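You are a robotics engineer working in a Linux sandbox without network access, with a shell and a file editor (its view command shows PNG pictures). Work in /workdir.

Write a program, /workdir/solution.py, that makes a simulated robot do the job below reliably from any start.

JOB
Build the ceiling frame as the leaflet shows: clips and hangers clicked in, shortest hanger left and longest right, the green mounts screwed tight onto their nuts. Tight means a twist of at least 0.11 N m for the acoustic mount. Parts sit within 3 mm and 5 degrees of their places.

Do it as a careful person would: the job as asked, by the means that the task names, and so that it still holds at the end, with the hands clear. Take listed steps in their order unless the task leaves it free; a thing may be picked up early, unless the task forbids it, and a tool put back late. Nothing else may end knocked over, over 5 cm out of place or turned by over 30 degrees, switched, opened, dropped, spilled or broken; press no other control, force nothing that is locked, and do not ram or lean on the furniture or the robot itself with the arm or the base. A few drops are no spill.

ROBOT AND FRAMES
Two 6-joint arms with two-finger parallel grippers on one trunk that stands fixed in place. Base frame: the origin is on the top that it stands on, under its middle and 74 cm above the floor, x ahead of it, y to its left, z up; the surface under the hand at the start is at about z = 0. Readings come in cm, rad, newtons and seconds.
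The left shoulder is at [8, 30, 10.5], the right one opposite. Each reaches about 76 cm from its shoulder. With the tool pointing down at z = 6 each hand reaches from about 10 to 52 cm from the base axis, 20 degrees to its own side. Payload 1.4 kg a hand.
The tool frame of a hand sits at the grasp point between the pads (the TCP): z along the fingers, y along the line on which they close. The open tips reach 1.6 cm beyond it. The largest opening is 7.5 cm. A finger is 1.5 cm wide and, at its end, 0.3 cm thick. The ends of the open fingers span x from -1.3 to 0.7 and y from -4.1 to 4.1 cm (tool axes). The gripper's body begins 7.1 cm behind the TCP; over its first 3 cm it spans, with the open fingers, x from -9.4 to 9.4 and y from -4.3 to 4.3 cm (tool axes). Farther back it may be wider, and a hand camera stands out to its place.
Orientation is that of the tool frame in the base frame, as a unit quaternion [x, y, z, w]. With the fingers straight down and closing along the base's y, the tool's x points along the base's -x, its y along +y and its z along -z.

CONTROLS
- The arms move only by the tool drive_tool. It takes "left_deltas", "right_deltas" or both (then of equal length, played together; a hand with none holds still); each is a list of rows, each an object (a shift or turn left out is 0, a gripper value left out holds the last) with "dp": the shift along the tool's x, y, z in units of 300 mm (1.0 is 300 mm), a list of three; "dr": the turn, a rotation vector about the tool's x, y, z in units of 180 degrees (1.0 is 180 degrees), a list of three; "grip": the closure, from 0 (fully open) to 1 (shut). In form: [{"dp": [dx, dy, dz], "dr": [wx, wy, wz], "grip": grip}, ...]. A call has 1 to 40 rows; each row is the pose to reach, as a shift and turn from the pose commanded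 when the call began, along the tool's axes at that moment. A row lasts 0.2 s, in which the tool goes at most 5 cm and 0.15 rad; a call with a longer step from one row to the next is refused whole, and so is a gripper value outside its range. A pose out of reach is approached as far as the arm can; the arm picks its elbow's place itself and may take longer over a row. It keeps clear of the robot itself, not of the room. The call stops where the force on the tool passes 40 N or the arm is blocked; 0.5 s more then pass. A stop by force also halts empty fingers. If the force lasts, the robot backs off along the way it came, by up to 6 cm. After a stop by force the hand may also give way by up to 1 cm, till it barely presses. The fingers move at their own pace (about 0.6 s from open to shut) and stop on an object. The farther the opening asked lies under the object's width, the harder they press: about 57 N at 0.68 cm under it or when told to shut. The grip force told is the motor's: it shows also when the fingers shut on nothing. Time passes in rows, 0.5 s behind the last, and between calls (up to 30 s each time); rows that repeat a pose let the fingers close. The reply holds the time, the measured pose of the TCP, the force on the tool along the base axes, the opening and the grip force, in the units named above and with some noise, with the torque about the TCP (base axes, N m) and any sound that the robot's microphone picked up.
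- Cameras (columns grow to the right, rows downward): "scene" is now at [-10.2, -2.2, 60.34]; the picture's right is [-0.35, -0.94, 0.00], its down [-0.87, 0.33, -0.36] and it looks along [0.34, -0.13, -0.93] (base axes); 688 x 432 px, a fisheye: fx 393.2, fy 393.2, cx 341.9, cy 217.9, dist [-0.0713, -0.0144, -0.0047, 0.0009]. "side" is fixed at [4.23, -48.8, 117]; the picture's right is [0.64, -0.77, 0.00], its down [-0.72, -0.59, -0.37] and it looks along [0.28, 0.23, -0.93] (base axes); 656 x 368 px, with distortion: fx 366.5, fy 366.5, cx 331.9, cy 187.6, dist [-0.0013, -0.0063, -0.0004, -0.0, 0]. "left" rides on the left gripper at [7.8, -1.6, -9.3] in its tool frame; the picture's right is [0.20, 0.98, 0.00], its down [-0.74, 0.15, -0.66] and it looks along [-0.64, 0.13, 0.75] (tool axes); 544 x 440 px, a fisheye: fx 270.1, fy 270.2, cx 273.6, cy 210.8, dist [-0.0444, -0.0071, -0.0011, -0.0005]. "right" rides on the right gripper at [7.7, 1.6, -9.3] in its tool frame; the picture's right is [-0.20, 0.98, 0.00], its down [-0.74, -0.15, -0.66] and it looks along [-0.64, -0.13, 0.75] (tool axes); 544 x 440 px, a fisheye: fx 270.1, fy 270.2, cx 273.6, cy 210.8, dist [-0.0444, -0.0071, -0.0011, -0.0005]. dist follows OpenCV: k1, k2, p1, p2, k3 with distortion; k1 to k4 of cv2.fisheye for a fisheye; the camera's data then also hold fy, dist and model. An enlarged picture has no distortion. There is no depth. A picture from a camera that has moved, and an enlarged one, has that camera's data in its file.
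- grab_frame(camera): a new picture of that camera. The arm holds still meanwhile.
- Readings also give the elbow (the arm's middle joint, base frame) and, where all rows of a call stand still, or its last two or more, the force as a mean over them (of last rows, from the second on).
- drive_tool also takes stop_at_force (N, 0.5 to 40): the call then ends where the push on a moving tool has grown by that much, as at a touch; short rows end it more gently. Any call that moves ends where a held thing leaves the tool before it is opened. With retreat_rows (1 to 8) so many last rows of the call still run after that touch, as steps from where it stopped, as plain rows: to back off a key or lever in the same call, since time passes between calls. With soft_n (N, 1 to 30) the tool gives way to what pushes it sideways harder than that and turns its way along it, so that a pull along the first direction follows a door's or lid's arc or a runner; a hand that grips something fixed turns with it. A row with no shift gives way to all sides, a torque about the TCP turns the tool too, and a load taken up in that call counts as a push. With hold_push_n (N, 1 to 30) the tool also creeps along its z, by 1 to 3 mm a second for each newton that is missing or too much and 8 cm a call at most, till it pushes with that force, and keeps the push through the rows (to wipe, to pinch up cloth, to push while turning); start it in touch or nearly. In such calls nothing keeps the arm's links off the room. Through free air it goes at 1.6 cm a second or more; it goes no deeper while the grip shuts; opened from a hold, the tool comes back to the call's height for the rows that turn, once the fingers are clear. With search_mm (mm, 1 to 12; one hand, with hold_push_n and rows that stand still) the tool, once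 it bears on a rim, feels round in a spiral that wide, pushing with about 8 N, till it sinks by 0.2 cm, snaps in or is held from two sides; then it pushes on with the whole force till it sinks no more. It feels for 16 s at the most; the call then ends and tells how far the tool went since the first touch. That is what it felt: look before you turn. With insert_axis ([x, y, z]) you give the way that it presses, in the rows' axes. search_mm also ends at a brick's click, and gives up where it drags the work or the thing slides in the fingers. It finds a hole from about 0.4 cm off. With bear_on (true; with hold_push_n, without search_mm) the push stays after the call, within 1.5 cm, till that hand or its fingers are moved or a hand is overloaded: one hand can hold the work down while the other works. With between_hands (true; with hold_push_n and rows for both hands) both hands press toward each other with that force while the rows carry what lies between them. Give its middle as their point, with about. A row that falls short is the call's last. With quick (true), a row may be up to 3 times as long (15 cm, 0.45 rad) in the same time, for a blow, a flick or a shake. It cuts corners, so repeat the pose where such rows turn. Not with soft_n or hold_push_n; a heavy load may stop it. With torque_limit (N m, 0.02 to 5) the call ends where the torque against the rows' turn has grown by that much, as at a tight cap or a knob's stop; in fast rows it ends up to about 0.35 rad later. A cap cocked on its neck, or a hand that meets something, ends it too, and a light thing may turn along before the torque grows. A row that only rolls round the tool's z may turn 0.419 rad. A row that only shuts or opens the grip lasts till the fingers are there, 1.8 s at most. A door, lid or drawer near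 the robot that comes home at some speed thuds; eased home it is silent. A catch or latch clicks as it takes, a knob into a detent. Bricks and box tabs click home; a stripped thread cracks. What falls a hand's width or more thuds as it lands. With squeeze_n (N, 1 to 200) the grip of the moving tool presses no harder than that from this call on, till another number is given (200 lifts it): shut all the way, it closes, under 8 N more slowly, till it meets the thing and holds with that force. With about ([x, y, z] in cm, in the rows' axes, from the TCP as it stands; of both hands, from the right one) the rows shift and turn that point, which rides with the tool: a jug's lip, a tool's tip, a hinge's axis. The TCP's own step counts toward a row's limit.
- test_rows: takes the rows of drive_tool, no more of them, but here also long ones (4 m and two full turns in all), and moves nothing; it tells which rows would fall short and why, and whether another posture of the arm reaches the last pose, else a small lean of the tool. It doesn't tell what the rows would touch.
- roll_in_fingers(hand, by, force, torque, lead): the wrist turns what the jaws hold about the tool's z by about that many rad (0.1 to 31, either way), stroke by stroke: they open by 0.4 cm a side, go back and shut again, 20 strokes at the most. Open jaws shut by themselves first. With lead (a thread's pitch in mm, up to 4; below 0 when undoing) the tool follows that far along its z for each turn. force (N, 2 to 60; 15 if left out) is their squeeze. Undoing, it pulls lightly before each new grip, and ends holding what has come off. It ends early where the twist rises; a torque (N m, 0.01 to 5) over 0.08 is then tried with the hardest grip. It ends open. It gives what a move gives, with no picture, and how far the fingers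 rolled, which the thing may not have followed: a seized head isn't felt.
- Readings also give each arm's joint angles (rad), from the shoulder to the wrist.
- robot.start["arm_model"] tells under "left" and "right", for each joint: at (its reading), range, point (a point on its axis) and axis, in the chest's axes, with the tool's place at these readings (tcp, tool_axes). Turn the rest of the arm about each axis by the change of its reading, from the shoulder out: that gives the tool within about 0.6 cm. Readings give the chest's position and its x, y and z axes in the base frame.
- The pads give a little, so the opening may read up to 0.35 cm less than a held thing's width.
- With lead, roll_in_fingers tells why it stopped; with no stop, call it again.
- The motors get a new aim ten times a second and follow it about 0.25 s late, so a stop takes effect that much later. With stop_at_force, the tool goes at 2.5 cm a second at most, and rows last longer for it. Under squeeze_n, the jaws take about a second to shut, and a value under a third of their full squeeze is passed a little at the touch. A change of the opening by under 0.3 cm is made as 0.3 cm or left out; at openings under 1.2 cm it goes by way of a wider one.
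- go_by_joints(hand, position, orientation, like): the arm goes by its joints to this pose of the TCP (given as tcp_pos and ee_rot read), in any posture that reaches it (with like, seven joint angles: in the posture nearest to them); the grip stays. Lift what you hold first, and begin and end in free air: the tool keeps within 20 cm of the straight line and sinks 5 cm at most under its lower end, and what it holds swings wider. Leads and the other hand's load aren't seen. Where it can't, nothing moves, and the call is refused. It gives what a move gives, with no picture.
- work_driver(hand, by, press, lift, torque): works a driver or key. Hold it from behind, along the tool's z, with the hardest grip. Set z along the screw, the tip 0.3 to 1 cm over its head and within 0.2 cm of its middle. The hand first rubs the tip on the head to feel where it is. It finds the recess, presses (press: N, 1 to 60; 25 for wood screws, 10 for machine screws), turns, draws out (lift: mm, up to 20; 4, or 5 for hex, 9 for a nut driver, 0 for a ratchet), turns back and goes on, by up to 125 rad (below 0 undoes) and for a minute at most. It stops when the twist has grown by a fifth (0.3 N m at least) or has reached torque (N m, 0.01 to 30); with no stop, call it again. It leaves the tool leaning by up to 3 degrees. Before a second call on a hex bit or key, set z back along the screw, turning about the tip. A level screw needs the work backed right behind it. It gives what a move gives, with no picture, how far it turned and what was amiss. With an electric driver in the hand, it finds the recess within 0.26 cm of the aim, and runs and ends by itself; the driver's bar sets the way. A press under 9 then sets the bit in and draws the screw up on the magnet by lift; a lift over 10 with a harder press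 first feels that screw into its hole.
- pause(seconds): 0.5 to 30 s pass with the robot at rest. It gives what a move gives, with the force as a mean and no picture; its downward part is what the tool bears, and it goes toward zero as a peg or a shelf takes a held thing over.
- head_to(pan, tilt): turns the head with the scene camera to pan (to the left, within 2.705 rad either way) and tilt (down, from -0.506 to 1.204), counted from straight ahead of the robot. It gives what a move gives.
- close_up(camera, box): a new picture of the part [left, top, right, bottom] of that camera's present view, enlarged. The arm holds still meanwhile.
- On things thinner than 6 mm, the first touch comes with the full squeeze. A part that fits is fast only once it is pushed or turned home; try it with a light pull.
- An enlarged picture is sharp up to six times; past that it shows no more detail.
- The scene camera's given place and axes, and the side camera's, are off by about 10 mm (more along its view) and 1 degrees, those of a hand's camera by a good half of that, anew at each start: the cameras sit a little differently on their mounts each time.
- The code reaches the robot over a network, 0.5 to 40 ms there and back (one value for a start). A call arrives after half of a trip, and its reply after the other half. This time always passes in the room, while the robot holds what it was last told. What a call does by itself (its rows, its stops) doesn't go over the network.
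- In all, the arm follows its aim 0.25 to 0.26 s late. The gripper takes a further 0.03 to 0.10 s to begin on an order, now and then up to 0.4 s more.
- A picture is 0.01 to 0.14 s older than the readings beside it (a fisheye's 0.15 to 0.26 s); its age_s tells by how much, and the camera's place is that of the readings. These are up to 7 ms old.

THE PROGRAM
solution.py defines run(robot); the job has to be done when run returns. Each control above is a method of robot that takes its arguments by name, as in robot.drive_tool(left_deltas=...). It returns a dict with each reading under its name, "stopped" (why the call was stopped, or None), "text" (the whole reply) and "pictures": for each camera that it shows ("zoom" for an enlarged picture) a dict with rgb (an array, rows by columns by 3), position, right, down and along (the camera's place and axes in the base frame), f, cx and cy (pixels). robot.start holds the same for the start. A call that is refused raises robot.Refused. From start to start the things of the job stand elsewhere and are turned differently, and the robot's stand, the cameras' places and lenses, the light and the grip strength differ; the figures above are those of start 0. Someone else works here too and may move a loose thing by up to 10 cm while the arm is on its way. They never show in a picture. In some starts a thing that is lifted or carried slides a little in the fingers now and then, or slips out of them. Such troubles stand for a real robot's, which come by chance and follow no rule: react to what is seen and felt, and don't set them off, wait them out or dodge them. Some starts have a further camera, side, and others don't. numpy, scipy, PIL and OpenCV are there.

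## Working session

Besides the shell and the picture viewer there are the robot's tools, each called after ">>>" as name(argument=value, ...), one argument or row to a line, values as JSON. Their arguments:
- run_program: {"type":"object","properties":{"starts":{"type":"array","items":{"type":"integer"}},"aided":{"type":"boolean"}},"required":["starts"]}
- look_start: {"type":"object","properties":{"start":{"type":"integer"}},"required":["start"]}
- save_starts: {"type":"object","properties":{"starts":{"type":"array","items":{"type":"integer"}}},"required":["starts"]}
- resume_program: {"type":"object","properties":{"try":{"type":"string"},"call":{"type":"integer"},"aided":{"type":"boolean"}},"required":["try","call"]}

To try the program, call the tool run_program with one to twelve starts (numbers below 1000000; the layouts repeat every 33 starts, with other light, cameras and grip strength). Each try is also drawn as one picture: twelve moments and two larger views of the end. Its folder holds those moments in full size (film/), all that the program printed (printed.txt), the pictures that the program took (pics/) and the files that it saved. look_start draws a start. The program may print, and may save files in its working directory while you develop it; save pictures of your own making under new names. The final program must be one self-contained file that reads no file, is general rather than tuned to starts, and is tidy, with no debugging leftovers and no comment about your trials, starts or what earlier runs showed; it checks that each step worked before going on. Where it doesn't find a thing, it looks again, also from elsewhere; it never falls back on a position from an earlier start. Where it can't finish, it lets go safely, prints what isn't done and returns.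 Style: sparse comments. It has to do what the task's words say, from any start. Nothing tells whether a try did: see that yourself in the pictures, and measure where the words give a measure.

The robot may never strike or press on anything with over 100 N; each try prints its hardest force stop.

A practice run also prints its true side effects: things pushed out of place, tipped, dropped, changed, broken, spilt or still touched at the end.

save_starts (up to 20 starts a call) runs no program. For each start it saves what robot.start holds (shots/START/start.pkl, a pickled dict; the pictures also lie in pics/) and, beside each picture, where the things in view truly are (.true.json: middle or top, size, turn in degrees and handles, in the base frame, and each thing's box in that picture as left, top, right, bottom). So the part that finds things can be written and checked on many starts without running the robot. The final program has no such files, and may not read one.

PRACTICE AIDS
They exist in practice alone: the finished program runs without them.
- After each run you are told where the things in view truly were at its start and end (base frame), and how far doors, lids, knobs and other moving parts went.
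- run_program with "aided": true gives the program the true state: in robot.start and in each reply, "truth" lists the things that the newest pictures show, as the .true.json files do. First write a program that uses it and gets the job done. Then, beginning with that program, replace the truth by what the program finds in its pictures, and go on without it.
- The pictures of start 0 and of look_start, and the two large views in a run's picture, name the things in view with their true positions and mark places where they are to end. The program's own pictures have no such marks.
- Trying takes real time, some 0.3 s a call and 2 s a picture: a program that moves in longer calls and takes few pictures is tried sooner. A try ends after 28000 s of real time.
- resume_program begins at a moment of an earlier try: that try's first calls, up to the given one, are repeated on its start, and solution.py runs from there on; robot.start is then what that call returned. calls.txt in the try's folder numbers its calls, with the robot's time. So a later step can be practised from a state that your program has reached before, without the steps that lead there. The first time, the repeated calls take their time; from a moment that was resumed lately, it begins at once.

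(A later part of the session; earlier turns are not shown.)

```bash
cd /workdir; cat src/00_geometry.py src/10_models.py
```

```text
"""Builds the ceiling frame: channels, clips, hangers and mounts, in the leaflet's order.

Lengths are in cm. Poses are 4x4 matrices; twists are (shift, rotation vector).
"""
import itertools

import cv2
import numpy as np
from scipy.spatial.transform import Rotation

DEG = np.pi / 180


class Trouble(Exception):
    """A step did not work."""


class Lost(Trouble):
    """A part is no longer where it was known to be."""

    def __init__(self, part):
        super().__init__(f'the {part.kind.name} is gone')
        self.part = part


# ---------------------------------------------------------------- geometry

def shift(x=0.0, y=0.0, z=0.0):
    T = np.eye(4)
    T[:3, 3] = x, y, z
    return T


def turn(axis, angle):
    """Rotation about x, y or z by an angle, or by an array of angles."""
    i = 'xyz'.index(axis)
    j, k = (i + 1) % 3, (i + 2) % 3
    T = np.zeros(np.shape(angle) + (4, 4))
    T[..., i, i] = T[..., 3, 3] = 1
    T[..., j, j] = T[..., k, k] = np.cos(angle)
    T[..., k, j] = np.sin(angle)
    T[..., j, k] = -T[..., k, j]
    return T


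def inv(T):
    out = np.zeros_like(T)
    out[..., :3, :3] = np.swapaxes(T[..., :3, :3], -1, -2)
    out[..., :3, 3:] = -out[..., :3, :3] @ T[..., :3, 3:]
    out[..., 3, 3] = 1
    return out


def apply(T, points):
    return np.asarray(points) @ np.swapaxes(T[..., :3, :3], -1, -2) + T[..., None, :3, 3]


def twist(x):
    x = np.asarray(x, float)
    T = np.zeros(x.shape[:-1] + (4, 4))
    T[..., :3, :3] = Rotation.from_rotvec(x[..., 3:]).as_matrix()
    T[..., :3, 3] = x[..., :3]
    T[..., 3, 3] = 1
    return T


def untwist(T):
    return np.concatenate([T[..., :3, 3], Rotation.from_matrix(T[..., :3, :3]).as_rotvec()], -1)


def adjoint(T):
    """Takes a small twist in the frame T to the frame that T is given in."""
    R = T[:3, :3]
    return np.block([[R, np.cross(T[:3, 3], R.T).T], [np.zeros((3, 3)), R]])


def moved(cov, T):
    A = adjoint(T)
    return A @ cov @ A.T


def spread(shifts, degrees):
    """Covariance of a twist."""
    return np.diag(np.r_[np.broadcast_to(shifts, 3), np.broadcast_to(degrees, 3) * DEG] ** 2)


def gap(A, B):
    """Distance and angle (degrees) between two poses."""
    x = untwist(inv(A) @ B)
    return np.linalg.norm(x[..., :3], axis=-1), np.linalg.norm(x[..., 3:], axis=-1) / DEG


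def heading(T):
    return np.arctan2(T[1, 0] - T[0, 1], T[0, 0] + T[1, 1])


def flat(x, y, yaw):
    return shift(x, y) @ turn('z', yaw)


def rectangle(x0, x1, y0, y1, z, inset=0.0):
    x0, x1 = min(x0, x1) + inset, max(x0, x1) - inset
    y0, y1 = min(y0, y1) + inset, max(y0, y1) - inset
    return np.array([(x0, y0, z), (x1, y0, z), (x1, y1, z), (x0, y1, z)])


def circle(r, z, n=24):
    a = np.arange(n) * 2 * np.pi / n
    return np.c_[r * np.cos(a), r * np.sin(a), np.full(n, z)]


def box(x0, x1, y0, y1, z0, z1):
    return np.array([rectangle(x0, x1, y0, y1, z0), rectangle(x0, x1, y0, y1, z1)])


def cylinder(r, z0, z1, n=24):
    return np.array([circle(r, z0, n), circle(r, z1, n)])


class Shape:
    """A body made of convex solids, each a stack of rings of corners; telltale picks what sets it apart."""

    def __init__(self, solids, telltale=lambda x, y, z: np.isfinite(x)):
        self.solids, self.telltale = solids, telltale
        starts, ends, faces1, faces2, planes = [], [], [], [], []
        for S in solids:
            rings, n, _ = S.shape
            nxt = np.roll(S, -1, 1)
            sides = np.cross(nxt[1:] - S[:-1], S[1:] - nxt[:-1]).reshape(-1, 3)
            caps = [np.cross(S[i] - S[i].mean(0), nxt[i] - S[i].mean(0)).sum(0) for i in (0, -1)]
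            normals = np.vstack([sides, caps])
            at = np.vstack([S[:-1].reshape(-1, 3), S[0, 0], S[-1, 0]])
            normals /= np.linalg.norm(normals, axis=1, keepdims=True)
            normals *= np.sign(((at - S.mean((0, 1))) * normals).sum(1))[:, None]
            planes.append(np.c_[normals, (normals * at).sum(1)])
            sides = normals[:-2].reshape(rings - 1, n, 3)
            bands = np.concatenate([np.tile(normals[-2], (1, n, 1)), sides, np.tile(normals[-1], (1, n, 1))])
            starts += [S, S[:-1]]
            ends += [nxt, S[1:]]
            faces1 += [bands[:-1], sides]
            faces2 += [bands[1:], np.roll(sides, 1, 1)]
        self.starts, self.ends, self.faces1, self.faces2 = (
            np.vstack([a.reshape(-1, 3) for a in group]) for group in (starts, ends, faces1, faces2))
        self.smooth = (self.faces1 * self.faces2).sum(1) > 0.93
        self.planes = np.vstack(planes)
        self.first = np.cumsum([0] + [len(p) for p in planes[:-1]])
        self.low, self.high = self.starts.min(0), self.starts.max(0)
        self.middle = (self.low + self.high) / 2
        self.radius = np.linalg.norm(self.high - self.middle)

    def emphasis(self, points):
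        """Weights that give the telltale points up to half of the say."""
        marks = self.telltale(*points.T)
        return np.where(marks, np.clip((~marks).sum() / (marks.sum() + 1), 1, 10), 1)

    def placed(self, T):
        return [apply(T, S) for S in self.solids]

    def hides(self, eye, points, slack=0.0):
        """Which points lie behind the body, grown by slack, as seen from eye."""
        rays = points - eye
        length = np.linalg.norm(rays, axis=1)
        hidden = np.linalg.norm(np.cross(rays, self.middle - eye), axis=1) < (self.radius + slack) * length
        if hidden.any():
            rate = (self.planes[:, :3] @ rays[hidden].T).astype('f4') + np.float32(1e-9)
            t = (self.planes[:, 3:] - self.planes[:, :3] @ eye[:, None] + slack - 0.004).astype('f4') / rate
            enter = np.maximum.reduceat(np.where(rate < 0, t, 0), self.first)
            leave = np.minimum.reduceat(np.where(rate < 0, 9, t), self.first)
            hidden[hidden] = (enter < np.minimum(leave, 1 - 0.03 / length[hidden])).any(0)
        return hidden

    def edge_points(self, eye, step):
        """Edge numbers and fractions along them of points that face eye, about step rad apart."""
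        sight = eye - (self.starts + self.ends) / 2
        far = np.linalg.norm(sight, axis=1)
        sight /= far[:, None]
        c1, c2 = (self.faces1 * sight).sum(1), (self.faces2 * sight).sum(1)
        shown = np.where(self.smooth, c1 * c2 < 0, np.maximum(c1, c2) > 0.05)
        n = np.linalg.norm(np.cross(self.ends - self.starts, sight), axis=1) / far / step
        n = np.where(shown & (n > 0.3), np.clip(n, 1, 150), 0).astype(int)
        edge = np.repeat(np.arange(len(n)), n)
        return edge, (np.arange(len(edge)) - np.repeat(np.cumsum(n) - n, n) + 0.5) / n[edge]

    def at(self, edge, fraction):
        return self.starts[edge] + fraction[:, None] * (self.ends[edge] - self.starts[edge])
# ---------------------------------------------------------------- the things

SIDES = (1, -1)
ROWS = (10.5, 0.0, -10.5)
COLUMNS = (7.2, -7.2)
UPRIGHT, DOWN = np.eye(4), turn('y', np.pi)


def jig_shape():
    def block(x0, x1, y0, y1, top):
        return np.array([rectangle(x0, x1, y0, y1, 1.2), rectangle(x0, x1, y0, y1, top - 0.3),
                         rectangle(x0, x1, y0, y1, top, 0.3)])

    def pocket(end, top):
        return Shape([block(end, end + 1.34, -3.71, 3.71, top)]
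                     + [block(end - 1.26, end, 2.41 * s, 3.71 * s, top) for s in SIDES])

    solids = [box(-13.5, 13.5, -17, 17, 0, 1.2)]
    for s in SIDES:
        for y in ROWS:
            solids += pocket(11.56, 4.1).placed(flat(0, y, (1 - s) * np.pi / 2))
        for x in COLUMNS:
            solids += pocket(15.06, 2.3).placed(flat(x, 0, s * np.pi / 2))
        solids += [cylinder(0.37, 1.2, 1.22, 16) + [12.3 * s, 15.8 * t, 0] for t in SIDES]
    return Shape(solids)


def channel_shape(length, tabs):
    a = length / 2
    solids = [box(-a, a, -2.35, 2.35, 0, 0.08)]
    for s in SIDES:
        solids += [box(-a, a, 2.27 * s, 2.35 * s, 0.08, 1.72), box(-a, a, 1.75 * s, 2.35 * s, 1.72, 1.8)]
        if tabs:
            solids.append(np.array([rectangle(x * s, 1.68 * s, -1.2, 1.2, z)
                                    for x, z in ((1.35, 0.08), (1.35, 0.45), (1.6, 0.75))]))
    return Shape(solids, lambda x, y, z: (np.abs(x) > a - 0.01) | (np.abs(y) < 1.3))


def clip_shape():
    solids = [box(-2.7, 2.7, -2.11, 2.11, 2.84, 3.07), cylinder(0.36, 3.07, 3.09, 16)]
    for s in SIDES:
        solids.append(box(2.45 * s, 2.7 * s, -2.11, 2.11, 1.1, 2.84))
        solids.append(np.array([rectangle(2.45 * s, 2.7 * s, -y, y, z)
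                                for y, z in ((1.27, 0), (1.715, 0.42), (1.715, 1.1))]))
    return Shape(solids)


def hanger_shape(length):
    return Shape([np.array([rectangle(-1.3, 1.3, -1.7, 1.7, 0, 0.3), rectangle(-1.3, 1.3, -1.7, 1.7, 0.35)]),
                  box(-1.3, 1.3, 1.46, 1.7, 0.35, 2.87), box(-1.3, 1.3, -1.46, -1.7, 0.35, 2.87),
                  box(-1.3, 1.3, -1.7, 1.7, 2.87, 3.13), cylinder(0.575, 3.13, 3.63, 6),
                  cylinder(0.575, length - 1.5, length - 1, 6),
                  np.array([circle(0.29, 3.63), circle(0.29, length - 0.12), circle(0.2, length)])],
                 lambda x, y, z: (z > length - 0.13) | (np.hypot(x, y) > 0.4) & (z > 4))


def mount_shape():
    return Shape([cylinder(1.58, 0, 0.3), cylinder(1.45, 0.3, 2.7), cylinder(1.9, 2.7, 3.0),
                  cylinder(0.38, 3.0, 3.02, 16)])


def finger_shape(opening):
    def ring(z, thick, side):
        u = (1.6 - z) / 6.4
        back, inner = -0.7 - 5.8 * u, -0.05 + 0.36 * u
        corners = ((0.6, inner), (back, inner), (back, (inner + thick) / 2), (0.6, thick))
        return [(x, side * (opening / 2 + y), z) for x, y in corners]

    levels = ((1.6, 0.27), (-1.02, 0.736), (-4.8, 2.33))
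    return Shape([np.array([ring(*a, s), ring(*b, s)]) for s in SIDES for a, b in zip(levels, levels[1:])])


def hand_balls(opening, side):
    """The gripper and its camera as balls (x, y, z, radius) in the tool frame."""
    finger = [(0.45, 1.45, 0.16), (-0.6, 1.45, 0.16), (0.35, 0.4, 0.27), (-1.55, 0.4, 0.25), (0.25, -1, 0.4),
              (-1.3, -1, 0.35), (-2.7, -1, 0.3), (-0.2, -2.8, 0.8), (-2.2, -2.8, 0.65), (-4.1, -2.8, 0.5),
              (-0.6, -5, 1.25), (-3.2, -5, 1.0), (-5.9, -5, 0.8), (-8.3, -5.8, 1.0)]
    return np.array([(x, s * (opening / 2 + r), z, r) for x, z, r in finger for s in SIDES]
                    + [(x, y, -8.6, 2.0) for x in (-1.2, -7.6) for y in (-3.2, 0, 3.2)]
                    + [(-4.4, 0, -12, 3.6), (3.5, -0.8 * side, -12.5, 1.6), (8.4, -1.7 * side, -9.8, 2.3)])


class Grasp:
    """A tool pose in a part's frame. A final one serves to fit the part, a rough one only to shift it."""

    def __init__(self, pose, width, final, price):
        self.pose, self.width, self.final, self.price = pose, width, final, price
        self.rough = price >= 2


def pinches(point, width, headings, leans, depth, final=(), price=0.0, cants=(0,), tilt=UPRIGHT):
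    """Grasps with the middle of the fingertips depth past point; a positive lean lowers the camera."""
    return [Grasp(shift(*point) @ inv(tilt) @ turn('z', h * DEG) @ turn('x', cant * DEG) @ turn('y', -lean * DEG)
                  @ DOWN @ shift(z=depth - 1.6), width, lean in final, price + abs(cant) / 20)
            for h in headings for lean in leans for cant in cants]


class Kind:
    """A sort of part: its shape, how it rests on the table, its turns that look alike, its grasps."""

    def __init__(self, name, shape, entry, tilts, symmetry, grasps, boxes=None):
        self.name, self.shape, self.entry = name, shape, entry
        self.rests = [self.rest(tilt) for tilt in tilts]
        self.alike = turn('z', np.arange(symmetry) * 2 * np.pi / symmetry)
        self.grasps = grasps
        self.boxes = np.array(boxes or [(shape.low, shape.high)], float)
        self.family = [self]
        balls = []
        for low, high in self.boxes:
            r = min((high - low).min() / 2, 1.0)
            grid = [np.linspace(a + r, b - r, int(np.ceil((b - a - 2 * r) / 2.5)) + 1) for a, b in zip(low, high)]
            balls += [(*p, r) for p in itertools.product(*grid)]
        self.balls = np.array(balls)

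    def rest(self, tilt):
        """The pose in which the part, turned so, lies on the table with its middle over the origin."""
        middle = apply(tilt, [self.shape.middle])[0]
        return shift(-middle[0], -middle[1], -apply(tilt, self.shape.starts)[:, 2].min()) @ tilt


def channel_kind(name, length):
    grasps = []
    for lean, s in itertools.product(range(-24, 41, 8), SIDES):
        height, way = 0.7 + 0.6 * abs(np.sin(lean * DEG)), ([90 - 90 * s], [lean], 0)
        for x in (0, 3, -3, 6, -6):
            grasps += pinches((x - 0.9 * s, 0, height), 4.7, *way, final=[lean], price=abs(x) / 4)
        for x, y in itertools.product((3.5, -3.5), (2.05, -2.05)):
            grasps += pinches((x - 0.9 * s, y, height + 0.1), 0.6, *way, price=2)
    return Kind(name, channel_shape(length, length < 25), 1.1, [UPRIGHT], 2, grasps)


def clip_kind():
    grasps = pinches((0, 0, 2.1), 5.4, (90, 270), range(-36, 55, 6), 0.5, final=range(-30, 43))
    grasps += pinches((0, 0, 2.95), 4.2, (0, 180), range(-36, 61, 6), 0.7)
    grasps += pinches((0, 0, 2.4), 5.4, (70, 90, 110, 250, 270, 290), (40, 46, 52), 0.5, price=2, cants=CANTS)
    return Kind('clip', clip_shape(), 2.9, [UPRIGHT], 2, grasps)


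def hanger_kind(name, length, droop, hold, width):
    lying = turn('y', (90 + droop) * DEG)
    grasps = pinches((0, 0, length - 1.25), 1.0, (0, 180), range(-30, 43, 6), 0.6, final=range(-30, 43))
    grasps += pinches((0, 0, hold), width, (0, 180), range(52, 141, 8), 0.4)
    grasps += pinches((-0.4, 0, 1.8), 3.4, (0, 180), range(-24, 49, 8), 0.4, price=2, tilt=lying)
    grasps += pinches((-0.9, 0, 1.6), 4.0, [h for h in range(0, 360, 30) if h % 180], range(16, 49, 8), 0.4,
                      price=3, tilt=lying)
    boxes = [((-1.3, -1.7, 0), (1.3, 1.7, 3.13)), ((-0.5, -0.5, 3.13), (0.5, 0.5, length))]
    return Kind(name, hanger_shape(length), 1.75, [lying, UPRIGHT], 2, grasps, boxes)


def mount_kind():
    grasps = pinches((0, 0, 2.85), 3.8, range(0, 360, 15), range(0, 57, 8), 0.8, final=range(41))
    grasps += pinches((0, 0, 2.6), 3.8, range(0, 360, 8), (46, 52), 0.7, price=2, cants=CANTS)
    return Kind('mount', mount_shape(), 1.0, [UPRIGHT], 24, grasps)


CANTS = (0, 20, -20)
CHANNELS = LONG, SHORT = channel_kind('long channel', 30), channel_kind('short channel', 23)
CLIP, MOUNT = clip_kind(), mount_kind()
HANGERS = [hanger_kind('short hanger', 7.5, 0, 6.25, 1.0), hanger_kind('medium hanger', 9.5, 0, 8.25, 1.0),
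           hanger_kind('long hanger', 11.5, 6, 7.0, 0.58)]
LONG.family = SHORT.family = CHANNELS
HANGERS[0].family = HANGERS[1].family = HANGERS[2].family = HANGERS
JIG = jig_shape()
LEAFLET = Shape([box(0, 0.3, -21.15, 21.15, 0, 30.2)])

# The places in the jig's frame, step by step
STEPS = [[(LONG, shift(x, 0, 1.2) @ turn('z', np.pi / 2)) for x in COLUMNS],
         [(SHORT, shift(0, y, 3.0)) for y in ROWS],
         [(CLIP, shift(x, y, 1.9) @ turn('z', np.pi / 2)) for x in COLUMNS for y in ROWS],
         *[[(kind, shift(0, y, 3.08))] for kind, y in zip(HANGERS, ROWS)],
         *[[(MOUNT, shift(0, y, 2.08 + kind.shape.high[2]))] for kind, y in zip(HANGERS, ROWS)]]
```

```bash
cd /workdir; cat src/20_vision.py src/30_kinematics.py
```

```text
# ---------------------------------------------------------------- vision

class View:
    """An undistorted picture. Poses here are those of a body in the camera's frame."""

    def __init__(self, picture):
        self.rgb = picture['rgb']
        self.f = picture['f']
        self.centre = np.array([picture['cx'], picture['cy']])
        self.given = camera_pose(picture)
        self.log = cv2.GaussianBlur(np.log(self.rgb.astype('f4') + 25), (0, 0), 0.8)
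        self.edges = self.field = None

    def pixels(self, Q):
        return Q[..., :2] / np.maximum(Q[..., 2:], 0.1) * self.f + self.centre

    def inside(self, uv, margin=3):
        return ((uv > margin) & (uv < np.array(self.rgb.shape[1::-1]) - 1 - margin)).all(-1)

    def on_plane(self, camera, uv, z):
        rays = np.c_[(uv - self.centre) / self.f, np.ones(len(uv))] @ camera[:3, :3].T
        return camera[:2, 3] + rays[:, :2] * ((z - camera[2, 3]) / np.minimum(rays[:, 2:], -1e-3))

    def edge_pixels(self):
        """Pixels on edges, and the direction across each."""
        if self.edges is None:
            gx, gy = (cv2.Sobel(self.log, cv2.CV_32F, d, 1 - d) / 4 for d in (1, 0))
            a, b, c = (gx * gx).sum(2), (gy * gy).sum(2), (gx * gy).sum(2)
            angle = 0.5 * np.arctan2(2 * c, a - b)
            size = 1000 * np.sqrt(0.5 * (a + b + np.hypot(a - b, 2 * c)))
            found = cv2.Canny((size * np.cos(angle)).astype('i2'), (size * np.sin(angle)).astype('i2'),
                              50, 90, L2gradient=True)
            v, u = np.nonzero(found)
            self.edges = np.c_[u, v], angle[v, u]
        return self.edges

    def outline(self, shape, T, cover=(), step=6):
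        """The body's visible edge points, their pixels and the picture's direction across them."""
        edge, fraction = shape.edge_points(inv(T)[:3, 3], step / self.f)
        Q = apply(T, shape.at(edge, fraction))
        keep = (Q[:, 2] > 1) & self.inside(self.pixels(Q))
        for other, place, slack in list(cover) + [(shape, T, 0)]:
            back = inv(place)
            keep[keep] = ~other.hides(back[:3, 3], apply(back, Q[keep]), slack)
        edge, fraction = edge[keep], fraction[keep]
        uv = self.pixels(Q[keep])
        along = self.pixels(apply(T, shape.at(edge, fraction + 1e-3))) - uv
        along /= np.linalg.norm(along, axis=1, keepdims=True) + 1e-12
        return shape.at(edge, fraction), uv, along[:, ::-1] * [1, -1]

    def crossings(self, uv, across, reach):
        """Offsets and weights of the strongest edges along short lines through uv."""
        steps = np.arange(-reach - 2, reach + 3)
        profile = 0
        for side in (-2, 0, 2):
            at = ((uv + side * across[:, ::-1] * [1, -1])[:, None] + steps[:, None] * across[:, None]).astype('f4')
            profile += cv2.remap(self.log, at[..., 0], at[..., 1], cv2.INTER_LINEAR,
                                 borderMode=cv2.BORDER_REPLICATE) / 3
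        slope = np.linalg.norm(profile[:, 2:] - profile[:, :-2], axis=2)
        a, b, c = slope[:, :-2], slope[:, 1:-1], slope[:, 2:]
        strength = np.where((b >= a) & (b > c), b, 0)
        offset = steps[2:-2] + 0.5 * (a - c) / np.minimum(a - 2 * b + c, -1e-6)
        best = np.argsort(-strength, 1)[:, :6]
        strength = np.take_along_axis(strength, best, 1)
        return np.take_along_axis(offset, best, 1), (strength / (strength + 0.08)) ** 2

    def fit(self, shape, prior, cov, cover=(), start=None, reach=8):
        """Draws the body's edges onto the picture's, given its likely pose and the spread of that."""
        T = prior if start is None else start
        stiffness = np.linalg.inv(cov)
        for reach in (reach, max(reach // 2, 4), 3):
            points, uv, across = self.outline(shape, T, cover)
            if len(points) < 12:
                return Fit(prior, np.zeros((6, 6)), 0.0, 0, np.zeros(0), 0.0)
            offsets, strengths = self.crossings(uv, across, reach)
            for width in np.geomspace(reach / 2, max(reach / 6, 0.8), 6):
                Q = apply(T, points)
                errors = offsets - ((self.pixels(Q) - uv) * across).sum(1)[:, None]
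                votes = strengths * np.exp(-0.5 * (errors / width) ** 2)
                total = votes.sum(1)
                weight = total / (total + 0.15) * np.minimum(2 * total, 1)
                error = (votes * errors).sum(1) / (total + 1e-9)
                g = np.c_[across, -(across * Q[:, :2]).sum(1) / Q[:, 2]] * (self.f / Q[:, 2:]) @ T[:3, :3]
                J = np.c_[g, np.cross(points, g)]
                weighted = J.T * weight / max(1.2, width) ** 2
                away = untwist(inv(prior) @ T)
                T = T @ twist(np.linalg.solve(weighted @ J + stiffness, weighted @ error - stiffness @ away))
        return Fit(T, weighted @ J, np.average(weight, weights=shape.emphasis(points)), len(points),
                   weight[shape.telltale(*points.T)], np.sqrt(away @ stiffness @ away))

    def search(self, shape, prior, cov, cover=(), seed=0):
        """Tries many poses round the likely one and keeps that whose edges lie best."""
        points, _, across = self.outline(shape, prior, cover)
        if len(points) < 12:
            return prior
        if self.field is None:
            uv, angle = self.edge_pixels()
            self.field = edge_distances(uv[:, ::-1], angle, self.rgb.shape[:2])
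        random = np.random.default_rng(seed)
        some = np.argsort(random.random(len(points)) / shape.emphasis(points))[:200]
        points, emphasis = points[some].astype('f4'), shape.emphasis(points[some])
        sector = sector_of(np.arctan2(across[some, 1], across[some, 0]))
        root = np.linalg.cholesky(cov).T
        tries = random.normal(size=(2000, 6))
        for width, keep, jitter in ((8, 80, .4), (6, 50, .25), (4, 30, .15), (3, 20, .08), (2, 1, 0)):
            uv = self.pixels(apply((prior @ twist(tries @ root)).astype('f4'), points))
            u, v = np.clip(uv + 0.5, 0, np.array(self.rgb.shape[1::-1]) - 1).astype(int).transpose(2, 0, 1)
            score = np.where(self.inside(uv, 0), np.exp(-self.field[sector, v, u] / width), 0.25)
            score = score @ emphasis / emphasis.sum()
            tries = tries[np.argsort(0.002 * (tries ** 2).sum(1) - score)[:keep]]
            tries = np.vstack([tries, np.repeat(tries, 800 // keep, 0)
                               + jitter * random.normal(size=(800 // keep * keep, 6))])
        return prior @ twist(tries[0] @ root)

    def locate(self, shape, prior, cov, cover=(), searches=2):
        starts = [prior] + [self.search(shape, prior, cov, cover, seed) for seed in range(searches)]
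        fits = [self.fit(shape, prior, cov, cover, start) for start in starts]
        return max(fits, key=lambda fit: fit.score - 0.002 * fit.surprise ** 2)


class Fit:
    def __init__(self, pose, information, score, count, marks, surprise):
        self.pose, self.information = pose, information
        self.score, self.count, self.surprise = score, count, surprise
        self.proof = (marks - 0.25).sum()


def camera_pose(picture):
    U, _, V = np.linalg.svd(np.stack([picture['right'], picture['down'], picture['along']], 1))
    T = shift(*picture['position'])
    T[:3, :3] = U @ V
    return T


def sector_of(angle):
    return np.round(angle / np.pi * 12).astype(int) % 12


def edge_distances(cells, angle, size):
    """For each of twelve directions, the distance from each cell to an edge that runs so."""
    layers = []
    for k in range(12):
        near = np.abs((angle - k * np.pi / 12 + np.pi / 2) % np.pi - np.pi / 2) < 14 * DEG
        empty = np.ones(size, 'u1')
        empty[tuple(cells[near].T)] = 0
        layers.append(np.minimum(cv2.distanceTransform(empty, cv2.DIST_L2, 3), 99))
    return np.array(layers)


class Scan:
    """Slides the outlines of bodies, as seen from above, over a picture of the table."""
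    CELL = 0.25

    def __init__(self, view, camera, area):
        self.view, self.camera = view, camera
        self.corner = np.array(area[::2], float)
        self.size = ((np.array(area[1::2]) - self.corner) / self.CELL).astype(int)
        self.levels = {}

    def level(self, z):
        if z not in self.levels:
            uv, angle = self.view.edge_pixels()
            at = self.view.on_plane(self.camera, uv, z)
            along = self.view.on_plane(self.camera, uv + np.c_[-np.sin(angle), np.cos(angle)], z) - at
            cells = np.round((at - self.corner) / self.CELL).astype(int)
            keep = ((cells >= 0) & (cells < self.size)).all(1)
            far = edge_distances(cells[keep], np.arctan2(along[keep, 1], along[keep, 0]), self.size)
            near = np.exp(-0.5 * (far * self.CELL / 0.3) ** 2)
            self.levels[z] = near * (1 - 0.5 * np.roll(near, 6, 0))
        return self.levels[z]

    def best(self, shape, yaws, count):
        """The likeliest poses on the table of a shape that stands over the origin."""
        eye = np.array([0, 0, 300.0])
        edge, fraction = shape.edge_points(eye, shape.radius / 8 / 300)
        points, along = shape.at(edge, fraction), (shape.ends - shape.starts)[edge]
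        keep = ~shape.hides(eye, points) & (np.abs(along[:, 2]) < 0.3 * np.linalg.norm(along, axis=1))
        some = np.random.default_rng(0).permutation(np.flatnonzero(keep))[:90]
        points, direction = points[some], np.arctan2(along[some, 1], along[some, 0])
        layers = [self.level(round(z / 0.3) * 0.3) for z in points[:, 2]]
        best, best_yaw = np.zeros(self.size, 'f4'), np.zeros(self.size, 'f4')
        for yaw in yaws:
            total = np.zeros(self.size, 'f4')
            cells = np.round(apply(turn('z', yaw), points)[:, :2] / self.CELL).astype(int)
            for (i, j), layer, sector in zip(cells, layers, sector_of(direction + yaw)):
                total[max(-i, 0):-i if i > 0 else None, max(-j, 0):-j if j > 0 else None] += layer[
                    sector, max(i, 0):i if i < 0 else None, max(j, 0):j if j < 0 else None]
            best_yaw[total > best] = yaw
            best = np.maximum(best, total)
        peaks = np.argwhere((best >= cv2.dilate(best, np.ones((11, 11)))) & (best > 0.25 * len(points)))
        peaks = sorted(map(tuple, peaks), key=lambda cell: -best[cell])[:count]
        return [flat(*(self.corner + np.array(cell) * self.CELL), best_yaw[cell]) for cell in peaks]
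# ---------------------------------------------------------------- kinematics

JOINT_AXES = 'zyyyxz'
LINKS = [shift(2, 0, 10.5), shift(z=26.4), shift(z=25.22), shift(z=7.41), shift(), shift(4.39, 0, 16.62)]
LOW = np.array([-2.5, -1.53, 0.1, -1.29, -1.53, -2.055])
HIGH = np.array([2.5, 2.05, 2.8, 1.776, 1.53, 2.055])
STIFFNESS = np.array([80, 80, 80, 10, 10, 10.0])  # N m / rad


def chain(base, q):
    """The frame behind each joint, and last the tool's."""
    frames, T = [], base
    for i, axis in enumerate(JOINT_AXES):
        frames.append(T @ turn(axis, q[..., i]))
        T = frames[-1] @ LINKS[i]
    return frames + [T]


def joints(base, tool):
    """Joint angles for tool poses; the elbow's angle is 0 where they are too far."""
    W = inv(base) @ tool @ inv(LINKS[5])
    x, y, z = np.moveaxis(W[..., :3, 3], -1, 0)
    swing = np.arctan2(y, x)
    W = turn('z', -swing) @ W
    pitch = np.arctan2(W[..., 0, 2], W[..., 2, 2]) % (2 * np.pi)
    lean = -np.arcsin(np.clip(W[..., 1, 2], -1, 1))
    roll = np.arctan2(W[..., 1, 0], W[..., 1, 1])
    out, up = np.hypot(x, y) - 2 - 7.41 * np.sin(pitch), z - 10.5 - 7.41 * np.cos(pitch)
    elbow = np.arccos(np.clip((out ** 2 + up ** 2 - 26.4 ** 2 - 25.22 ** 2) / (2 * 26.4 * 25.22), -1, 1))
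    shoulder = np.arctan2(out, up) - np.arctan2(25.22 * np.sin(elbow), 26.4 + 25.22 * np.cos(elbow))
    return np.stack([swing, shoulder, elbow, pitch - shoulder - elbow, lean, roll], -1)


def room_in_joints(q):
    return np.minimum(q - LOW, HIGH - q).min(-1)


def gravity_torques(q):
    frames = chain(np.eye(4), q)
    at = [T[..., :3, 3] for T in frames]
    weights = [(1, 1.4, (at[1] + at[2]) / 2), (2, 1.0, (at[2] + at[3]) / 2), (3, 0.45, at[4]),
               (5, 0.9, apply(frames[6], [[-3, 0, -10]])[..., 0, :])]
    return np.stack([
        sum((frames[j][..., :3, 'xyz'.index(axis)] * np.cross(where - at[j], [0, 0, -0.0981 * mass])).sum(-1)
            for last, mass, where in weights if last >= j)
        for j, axis in enumerate(JOINT_AXES)], -1)


class Calibration:
    """Learns, from where a camera finds itself to be, how it differs from what is read."""

    def __init__(self, model, mean, sigma, noise):
        self.model, self.noise = model, noise
        self.mean, self.stiffness = np.array(mean, float), np.diag(np.asarray(sigma, float) ** -2)
        self.values, self.cov = self.mean.copy(), np.linalg.inv(self.stiffness)
        self.readings, self.poses, self.roots = [], [], []

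    def slopes(self, readings):
        poses = self.model(self.values, readings)
        steps = 1e-5 * np.eye(len(self.values))
        return poses, np.stack([untwist(inv(poses) @ self.model(self.values + s, readings)) / 1e-5 for s in steps], -1)

    def predict(self, reading):
        """The camera's pose, and the covariance of that in its own frame."""
        poses, J = self.slopes(reading[None])
        return poses[0], J[0] @ self.cov @ J[0].T + self.noise

    def fix(self, which, mean, information):
        self.mean[which] = self.values[which] = mean
        self.stiffness[which, which] = information
        self.update()

    def add(self, reading, pose, information):
        information = np.linalg.solve(np.eye(6) + information @ self.noise, information)
        size, axes = np.linalg.eigh((information + information.T) / 2)
        self.readings.append(reading)
        self.poses.append(pose)
        self.roots.append((axes * np.sqrt(np.maximum(size, 0))).T)
        self.update()

    def update(self):
        self.cov = np.linalg.inv(self.stiffness)
        readings, seen, roots = np.array(self.readings), np.array(self.poses), np.array(self.roots)
        for _ in range(2 if self.poses else 0):
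            poses, J = self.slopes(readings)
            error = (roots @ untwist(inv(poses) @ seen)[..., None])[..., 0]
            trust = 1 / (1 + (error ** 2).sum(1) / 25) if len(seen) > 8 else np.ones(len(seen))
            J = roots @ J
            self.cov = np.linalg.inv(np.einsum('n,nia,nib->ab', trust, J, J) + self.stiffness)
            self.values += self.cov @ (np.einsum('n,nia,ni->a', trust, J, error)
                                       - self.stiffness @ (self.values - self.mean))
```

```bash
cd /workdir; cat src/40_arm.py src/50_table.py
```

```text
# ---------------------------------------------------------------- the robot

class Link:
    """Passes calls on to the robot and keeps its last readings."""

    def __init__(self, robot):
        self.robot = robot
        self.start = self.readings = robot.start
        self.snaps = 0

    def __call__(self, name, **arguments):
        try:
            reply = getattr(self.robot, name)(**arguments)
        except self.robot.Refused as refusal:
            raise Trouble(f'{name} was refused: {refusal}')
        if 'left_tcp_pos' in reply:
            self.readings = reply
        self.snaps += 'snap' in reply['text']
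        return reply

    def picture(self, camera, points, least, most=170):
        """An enlarged picture that takes in points (camera frame), 2 * least to 2 * most pixels wide."""
        lens = self.start['pictures'][camera]
        points = np.array(points, float)
        off = np.linalg.norm(points[:, :2], axis=1, keepdims=True) + 1e-9
        angle = np.arctan2(off, points[:, 2:])
        size = np.array(lens['rgb'].shape[1::-1])
        uv = points[:, :2] / off * lens['f'] * angle * (1 - 0.05 * angle ** 2) + [lens['cx'], lens['cy']]
        shown = ((uv > 0) & (uv < size)).all(1)
        uv = uv[shown] if shown.any() else uv.clip(0, size)
        low, high = uv.min(0), uv.max(0)
        half = int(np.clip((high - low).max() / 2 + 12, least, most))
        u, v = map(int, np.clip((low + high) / 2, half, size - half))
        reply = self('close_up', camera=camera, box=[u - half, v - half, u + half, v + half])
        return View(reply['pictures']['zoom'])


class Look:
    """A picture, with what is known of where its camera was and of what rides in front of it."""

    def __init__(self, view, calibration, reading, riders=()):
        self.view, self.calibration, self.reading = view, calibration, reading
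        self.riders = list(riders)
        self.camera, self.cov = calibration.predict(reading)

    def cover(self, bodies):
        return self.riders + [(shape, inv(self.camera) @ pose, 0.1) for shape, pose in bodies]

    def shows(self, shape, pose, bodies=()):
        """The share of a body's corners that is in the picture and not covered."""
        Q = apply(inv(self.camera) @ pose, shape.starts)
        free = (Q[:, 2] > 1) & self.view.inside(self.view.pixels(Q))
        for other, place, slack in self.cover(bodies):
            free[free] = ~other.hides(inv(place)[:3, 3], apply(inv(place), Q[free]), slack)
        return free.mean()

    def find(self, shape, pose, doubt, bodies=(), searches=1):
        prior = inv(self.camera) @ pose
        own = moved(self.cov, inv(prior))
        fit = self.view.locate(shape, prior, doubt + own, self.cover(bodies), searches)
        blame = own @ np.linalg.solve(doubt + own, untwist(inv(prior) @ fit.pose))
        fit.world = self.camera @ fit.pose @ twist(-blame)
        return fit

    def learn(self, fit, pose, doubt):
        A = adjoint(inv(fit.pose))
        information = np.linalg.solve(np.eye(6) + fit.information @ doubt, fit.information)
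        self.calibration.add(self.reading, pose @ inv(fit.pose), A.T @ information @ A)
        self.camera, self.cov = self.calibration.predict(self.reading)

    def seen(self, fit):
        """The body's pose as this camera's arm has to aim at it."""
        return self.camera @ fit.pose


class Head:
    def __init__(self, link):
        self.link = link
        sigma = np.r_[1, 1, 1.5, np.full(3, DEG), np.full(3, 0.3), np.full(3, 0.2 * DEG)]
        self.calibration = Calibration(lambda v, given: twist(v[6:]) @ given @ twist(v[:6]),
                                       np.zeros(12), sigma, spread(0.05, 0.05))

    def look_at(self, x, y, half=150):
        tilt = min(1.2, np.arctan2(62, np.hypot(x + 8, y)))
        self.link('head_to', pan=float(np.arctan2(y, x + 8)), tilt=float(tilt))
        view = self.link.picture('scene', [[0, 0, 1]], half, half)
        self.look = Look(view, self.calibration, view.given)
        return self.look

    def zoom(self, points):
        view = self.link.picture('scene', apply(inv(self.look.camera), points), 40)
        return Look(view, self.calibration, view.given)


class Arm:
    def __init__(self, link, name):
        self.link, self.name = link, name
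        self.side = 1 if name == 'left' else -1
        self.base = shift(6, 30 * self.side)
        self.mount = inv(self.read_tool()) @ camera_pose(link.start['pictures'][name])
        self.held = None
        self.ready = False
        self.failed = []
        # base shift and tilt, joint offsets, joint sag per N m, camera shift and turn
        mean = np.r_[0, 0, 0, np.r_[0, -0.6, 0, np.zeros(6), 0, 0.05, 0, 0.5, 1.0, 0] * DEG, np.zeros(6)]
        sigma = np.r_[1.5, 1.5, 0.6, np.r_[0.6, 0.6, 1.5, np.full(6, 2.2), 0.01, 0.06, 0.1, 0.3, 0.5, 0.5] * DEG,
                      0.45, 0.45, 0.9, np.full(3, 0.5 * DEG)]
        self.calibration = Calibration(self.camera_model, mean, sigma, spread(0.12, 0.25))

    def read(self, what):
        return self.link.readings[f'{self.name}_{what}']

    def read_tool(self):
        T = shift(*self.read('tcp_pos'))
        T[:3, :3] = Rotation.from_quat(self.read('ee_rot')).as_matrix()
        return T

    def q(self):
        return joints(self.base, self.read_tool())

    def frames(self, q, values=None):
        """Where the links truly are at the read angles q."""
        v = self.calibration.values if values is None else values
        return chain(self.base @ twist(v[:6]), q + v[6:12] + v[12:18] * gravity_torques(q))

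    def camera_model(self, values, q):
        return self.frames(q, values)[-1] @ self.mount @ twist(values[18:])

    def tool(self):
        return self.frames(self.q())[-1]

    def eye(self):
        """The camera's true pose in the tool frame."""
        return self.mount @ twist(self.calibration.values[18:])

    def solve(self, tool):
        """The read angles at which the tool truly has this pose."""
        v = self.calibration.values
        q = joints(self.base @ twist(v[:6]), tool) - v[6:12]
        return q - v[12:18] * gravity_torques(q)

    def drive(self, poses, opening=None, origin=None, **options):
        """Plays read poses as rows, counted from origin or else from where the tool is read to be."""
        origin = self.read_tool() if origin is None else origin
        for first in range(0, len(poses), 40):
            steps = untwist(inv(origin) @ poses[first:first + 40])
            rows = [{'dp': (x[:3] / 30).tolist(), 'dr': (x[3:] / np.pi).tolist()} for x in steps]
            if opening is not None:
                rows[0]['grip'] = float(np.clip(1 - opening / 7.5, 0, 1))
            reply = self.link('drive_tool', **{f'{self.name}_deltas': rows}, **options)
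            if self.held and self.read('grip_width') < 0.25:
                raise Lost(self.release())
            if reply['stopped']:
                break
            origin = poses[first:first + 40][-1]
        return reply

    def follow(self, path, step=4.0, opening=None, **options):
        """Moves through read joint angles, step cm a row at most."""
        poses = chain(self.base, between(path, 0.01))[-1]
        distance, angle = gap(poses[:-1], poses[1:])
        run = np.r_[0, np.cumsum(np.maximum(distance / step, angle / min(7.0, 2.5 * step)))]
        marks = np.linspace(0, run[-1], int(run[-1]) + 2)[1:]
        marks = np.r_[marks[:-1], marks[-1] - 0.3 * marks[0], marks[-1]] if run[-1] > 1 else marks
        q = np.stack([np.interp(marks, run, column) for column in between(path, 0.01).T], 1)
        return self.drive(chain(self.base, q)[-1], opening, **options)

    def go(self, tool, step=1.5, opening=None, **options):
        """Goes straight toward a true pose."""
        here, aim = self.read_tool(), chain(self.base, self.solve(tool))[-1]
        distance, angle = gap(here, aim)
        rows = int(max(distance / step, angle / (3 * step))) + 1
        fractions = np.r_[np.arange(1, rows + 1) / rows, 1]
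        return self.drive(here @ twist(np.outer(fractions, untwist(inv(here) @ aim))), opening, **options)

    def reach(self, tool, step=1.5, within=0.1, **options):
        """Goes to a true pose and corrects what the soft joints leave; tells whether it got there."""
        for _ in range(4):
            if self.go(tool, step, **options)['stopped']:
                return False
            off = np.linalg.norm((self.tool() - tool)[:3, 3] * (1, 1, 0.5))
            if off < within:
                break
        return off < within + 0.15

    def trace(self, tools, opening=None, **options):
        """Plays true poses as rows."""
        return self.drive(chain(self.base, self.solve(np.array(tools)))[-1], opening, **options)

    def push(self, q, before, after):
        """Changes the downward force of the tool, which rests at q, by straining the soft joints."""
        frames = chain(self.base, q)
        levers = [T[:3, 'xyz'.index(axis)] @ np.cross(frames[6][:3, 3] - T[:3, 3], (0, 0, -0.01))
                  for T, axis in zip(frames, JOINT_AXES)]
        forces = np.r_[np.linspace(before, after, int(abs(after - before) / 2) + 2), after]
        poses = chain(self.base, q + np.outer(forces, levers / STIFFNESS))[-1]
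        return self.drive(poses[1:], origin=poses[0])

    def feel_down(self, most):
        """Lowers the tool till it no longer follows, and eases off; tells whether it met something."""
        top, lag = self.read('tcp_pos')[2], 0
        while lag < 0.7 and top - self.read('tcp_pos')[2] < most:
            before = self.read_tool()
            self.drive(np.array([shift(z=-0.3) @ before] * 2))
            sunk = before[2, 3] - self.read('tcp_pos')[2]
            lag = lag + 0.3 - sunk if sunk < 0.15 else 0
        if lag >= 0.7:
            self.drive(np.array([shift(z=lag) @ self.read_tool()] * 2))
        return lag >= 0.7

    def release(self):
        part, self.held = self.held, None
        part.pose, part.in_hand = self.tool() @ part.in_hand, None
        return part

    def grip(self, opening, **options):
        self.drive(np.array([self.read_tool()] * 2), opening, **options)
        return self.read('grip_width')

    def look(self, points, least=100):
        """A picture of points, given as the arm would aim at them."""
        view = self.link.picture(self.name, apply(inv(self.tool() @ self.eye()), points), least, 200)
        riders = [(finger_shape(self.read('grip_width')), inv(self.eye()), 0.08),
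                  (Shape([box(-9.4, 1, -6, 6, -9, -6.3)]), inv(self.eye()), 0)]
        return Look(view, self.calibration, joints(self.base, view.given @ inv(self.mount)), riders)

    def has_in_view(self, part):
        camera = self.tool() @ self.eye()
        x, y, z = apply(inv(camera), part.corners()).T
        sight = camera[:3, 3] - part.middle()
        return ((np.abs(x) < 0.9 * z) & (y > -0.8 * z) & (y < 0.15 * z)).all() and np.linalg.norm(sight) < 1.5 * sight[2]

    def find_fingers(self, earlier):
        """Measures the camera's place on the hand; it counts once two pictures agree."""
        view = self.link.picture(self.name, apply(inv(self.mount), [(0, 4, 2), (0, -4, 2), (0, 0, -2)]), 110)
        prior = spread((0.45, 0.45, 0.9), 0.5)
        fit = view.locate(finger_shape(self.read('grip_width')), inv(self.mount), moved(prior, self.mount), (), 4)
        if fit.score > 0.3:
            for other in earlier:
                if gap(fit.pose, other)[0] < 0.08:
                    A = adjoint(inv(fit.pose))
                    mean = (untwist(inv(fit.pose @ self.mount)) + untwist(inv(other @ self.mount))) / 2
                    self.calibration.fix(slice(18, 24), mean, np.linalg.inv(prior) + A.T @ fit.information @ A)
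                    return True
            earlier.append(fit.pose)
        return False

    def balls(self, q, opening, held=None):
        """Middles and radii of balls that fill the arm from its elbow on, and what it holds."""
        frames = self.frames(q)
        hand = hand_balls(opening, self.side)
        if held:
            hand = np.vstack([hand, np.c_[apply(held.in_hand, held.kind.balls[:, :3]), held.kind.balls[:, 3]]])
        elbow, wrist, end = (frames[i][..., None, :3, 3] for i in (2, 3, 4))
        links = [elbow + (wrist - elbow) * t for t in (0, 0.25, 0.5, 0.75, 1)] + [end]
        return np.concatenate(links + [apply(frames[-1], hand[:, :3])], -2), np.r_[np.full(6, 4.5), hand[:, 3]]

    def silhouette(self):
        frames = self.frames(self.q())
        solids = Shape([cylinder(6, 0, 16, 8)]).placed(self.base)
        for i, length in ((1, 26.4), (2, 25.2), (3, 7.4), (5, 17)):
            solids += Shape([cylinder(5.5, -4, length + 2, 8)]).placed(frames[i])
        return Shape(solids + Shape([box(0, 10, -3.5, 3.5, -14, -8)]).placed(frames[6]))


def between(path, step):
    pieces = [np.linspace(a, b, int(np.abs(b - a).max() / step) + 2)[1:] for a, b in zip(path[:-1], path[1:])]
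    return np.vstack([path[0]] + pieces)
# ---------------------------------------------------------------- what is where

FIXED = spread(0.02, 0.05)


class Part:
    """A part; its rest is one of its kind's, or None where it does not lie flat on the table."""

    def __init__(self, kind, rest, pose):
        self.kind, self.rest, self.pose = kind, rest, pose
        self.in_hand = self.grasp = self.place = None
        self.vague = True
        self.fast = False

    def held(self):
        return self.in_hand is not None

    def doubt(self, far, degrees):
        if self.rest is None:
            return spread(far / 2, degrees)
        along = 2.5 if self.vague and self.kind in CHANNELS else far
        return moved(spread((along, far, 0.06), (0.6, 0.8, degrees)), inv(self.rest))

    def lay(self, pose):
        self.pose = pose
        if self.rest is not None:
            T = pose @ inv(self.rest)
            self.pose = flat(*T[:2, 3], heading(T)) @ self.rest

    def middle(self):
        return apply(self.pose, [self.kind.shape.middle])[0]

    def corners(self, pose=None):
        grid = np.linspace(self.kind.shape.low, self.kind.shape.high, 5)
        return apply(self.pose if pose is None else pose, list(itertools.product(*grid.T)))


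class Obstacles:
    def __init__(self, boxes):
        """boxes: (pose, low corner, high corner, growth) each."""
        self.back = inv(np.array([T @ shift(*(np.add(low, high) / 2)) for T, low, high, _ in boxes]))
        self.half = np.array([np.subtract(high, low) / 2 + grow for _, low, high, grow in boxes])

    def distance(self, points):
        """From each point to the nearest box, up to 12 cm."""
        least = np.full(points.shape[:-1], 12.0)
        cloud = points.reshape(-1, 3)
        centre, size = (cloud.min(0) + cloud.max(0)) / 2, np.linalg.norm(np.ptp(cloud, axis=0)) / 2
        for back, half in zip(self.back, self.half):
            if np.linalg.norm(np.maximum(np.abs(apply(back, [centre])) - half, 0)) < size + 12:
                beyond = np.maximum(np.abs(apply(back, points)) - half, 0)
                least = np.minimum(least, np.sqrt((beyond ** 2).sum(-1)))
        return least


class Table:
    def __init__(self):
        self.jig = self.leaflet = None
        self.loose, self.fitted = [], []
        self.frame = JIG

    def fit_in(self, part, place):
        self.loose.remove(part)
        self.fitted.append(part)
        part.place, part.pose, part.fast = place, self.jig @ place, part.kind is not MOUNT
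        self.frame = Shape(self.frame.solids + part.kind.shape.placed(place))

    def undone(self):
        """The kinds and places, in the leaflet's order, of the parts that are not fast yet."""
        return [(kind, place) for step in STEPS for kind, place in step
                if not any(part.place is place and part.fast for part in self.fitted)]

    def bodies(self, but=None):
        """What may hide a loose part."""
        return [(self.frame, self.jig)] + [(p.kind.shape, p.pose) for p in self.loose
                                           if p is not but and not p.held()]

    def obstacles(self, but=(), arm=None):
        boxes = [(self.jig, S.min((0, 1)), S.max((0, 1)), 0) for S in JIG.solids if np.ptp(S[..., 2]) > 1]
        boxes += [(self.leaflet, LEAFLET.low, LEAFLET.high, 0.5), (self.leaflet, (0, -17, 0), (16, 17, 30), 0),
                  (shift(-3), (-7, -6, 0), (7, 6, 70), 1)]
        for s in SIDES:
            boxes += [(shift(6, 30 * s), (-4, -4, 0), (4, 4, 15), 0.5),
                      (shift(6, 30 * s), (-4, -10, 0), (4, 10, 0.6), 0.5)]
        for part in self.loose + self.fitted:
            if part not in but and not part.held():
                grow = 0 if part in self.fitted else 0.5 if part.vague else 0.2
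                boxes += [(part.pose, low, high, grow) for low, high in part.kind.boxes]
        if arm:
            boxes += [(shift(*p), (0, 0, 0), (0, 0, 0), r) for p, r in zip(*arm.balls(arm.q(), 7.5)) if r > 1]
        return Obstacles(boxes)

    def on_top(self, points, margin=0.0):
        """Whether points lie over the part of the table that is used, and off the jig and the leaflet."""
        x, y, _ = np.moveaxis(apply(inv(self.jig), points), -1, 0)
        return ((np.asarray(points)[..., 0] > max(margin - 6, 3)) & (x < 38 - margin) & (np.abs(y) < 68 - margin)
                & ((np.abs(y) > np.where(x > 17, 22, 17)) | (x < -13.5)))


def recognise(look, part, bodies, far=0.3):
    """Fits the part and those like it, and makes it the one whose telltale edges show best."""
    guesses = [(part.kind, part.rest, part.pose)]
    for kind in part.kind.family if part.rest is not None else ():
        if kind is not part.kind:
            rest = kind.rests[[r is part.rest for r in part.kind.rests].index(True)]
            pose = part.pose @ inv(part.rest) @ rest
            pose[:2, 3] = part.pose[:2, 3]
            guesses += [(kind, rest, pose @ shift(x)) for x in ((3.5, -3.5) if kind in CHANNELS else (0,))]
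    fits = [look.find(kind.shape, pose, part.doubt(far, 7 * far), bodies, 1 + part.vague) for kind, _, pose in guesses]
    best = np.argmax([fit.proof + 4 * (fit is fits[0]) - 999 * (fit.score < 0.36) for fit in fits])
    fit = fits[best]
    if fit.score > 0.36 and fit.count > 60 and fit.proof > (4 if part.vague else -4):
        part.kind, part.rest, _ = guesses[best]
        part.lay(fit.world)
        return fit


def spot_parts(look, table, kinds, bodies, every_way, around=None):
    """Likely parts in a picture, the likeliest first."""
    size = look.view.rgb.shape[0]
    seen = look.view.on_plane(look.camera, np.array(list(itertools.product((0, size), (0, size)))), 0)
    if around is not None:
        seen = around[:2] + np.array([[-28], [28]])
    low = np.maximum(seen.min(0), (-8, table.jig[1, 3] - 70))
    high = np.minimum(seen.max(0), table.jig[:2, 3] + (40, 70))
    if (high - low).min() < 20:
        return []
    scan = Scan(look.view, look.camera, (low[0], high[0], low[1], high[1]))
    found = []
    for kind in kinds:
        for rest in kind.rests[:None if every_way else 1]:
            shape = Shape(kind.shape.placed(rest))
            upright = rest[2, 2] ** 2 > 0.9
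            yaws = np.arange(0, 2 * np.pi / (len(kind.alike) if upright else 1), 0.4 / shape.radius)
            for spot in scan.best(shape, yaws, 9 if kind is CLIP else 6):
                part = Part(kind, rest, spot @ rest)
                if table.on_top([part.middle()])[0] and look.shows(kind.shape, part.pose, bodies) > 0.7:
                    fit = look.find(kind.shape, part.pose, part.doubt(0.3, 30 / shape.radius), bodies, kind in CHANNELS)
                    part.lay(fit.world)
                    found.append((fit.score, part))
    return [part for score, part in sorted(found, key=lambda pair: -pair[0]) if score > 0.3]


def overlap(a, b):
    def within(a, b):
        points = apply(inv(b.pose) @ a.pose, a.kind.balls[:, :3])[:, None]
        return (np.maximum(b.kind.boxes[:, 0] - points, points - b.kind.boxes[:, 1]).max(-1) < 0.3).any()

    return within(a, b) or within(b, a)
```

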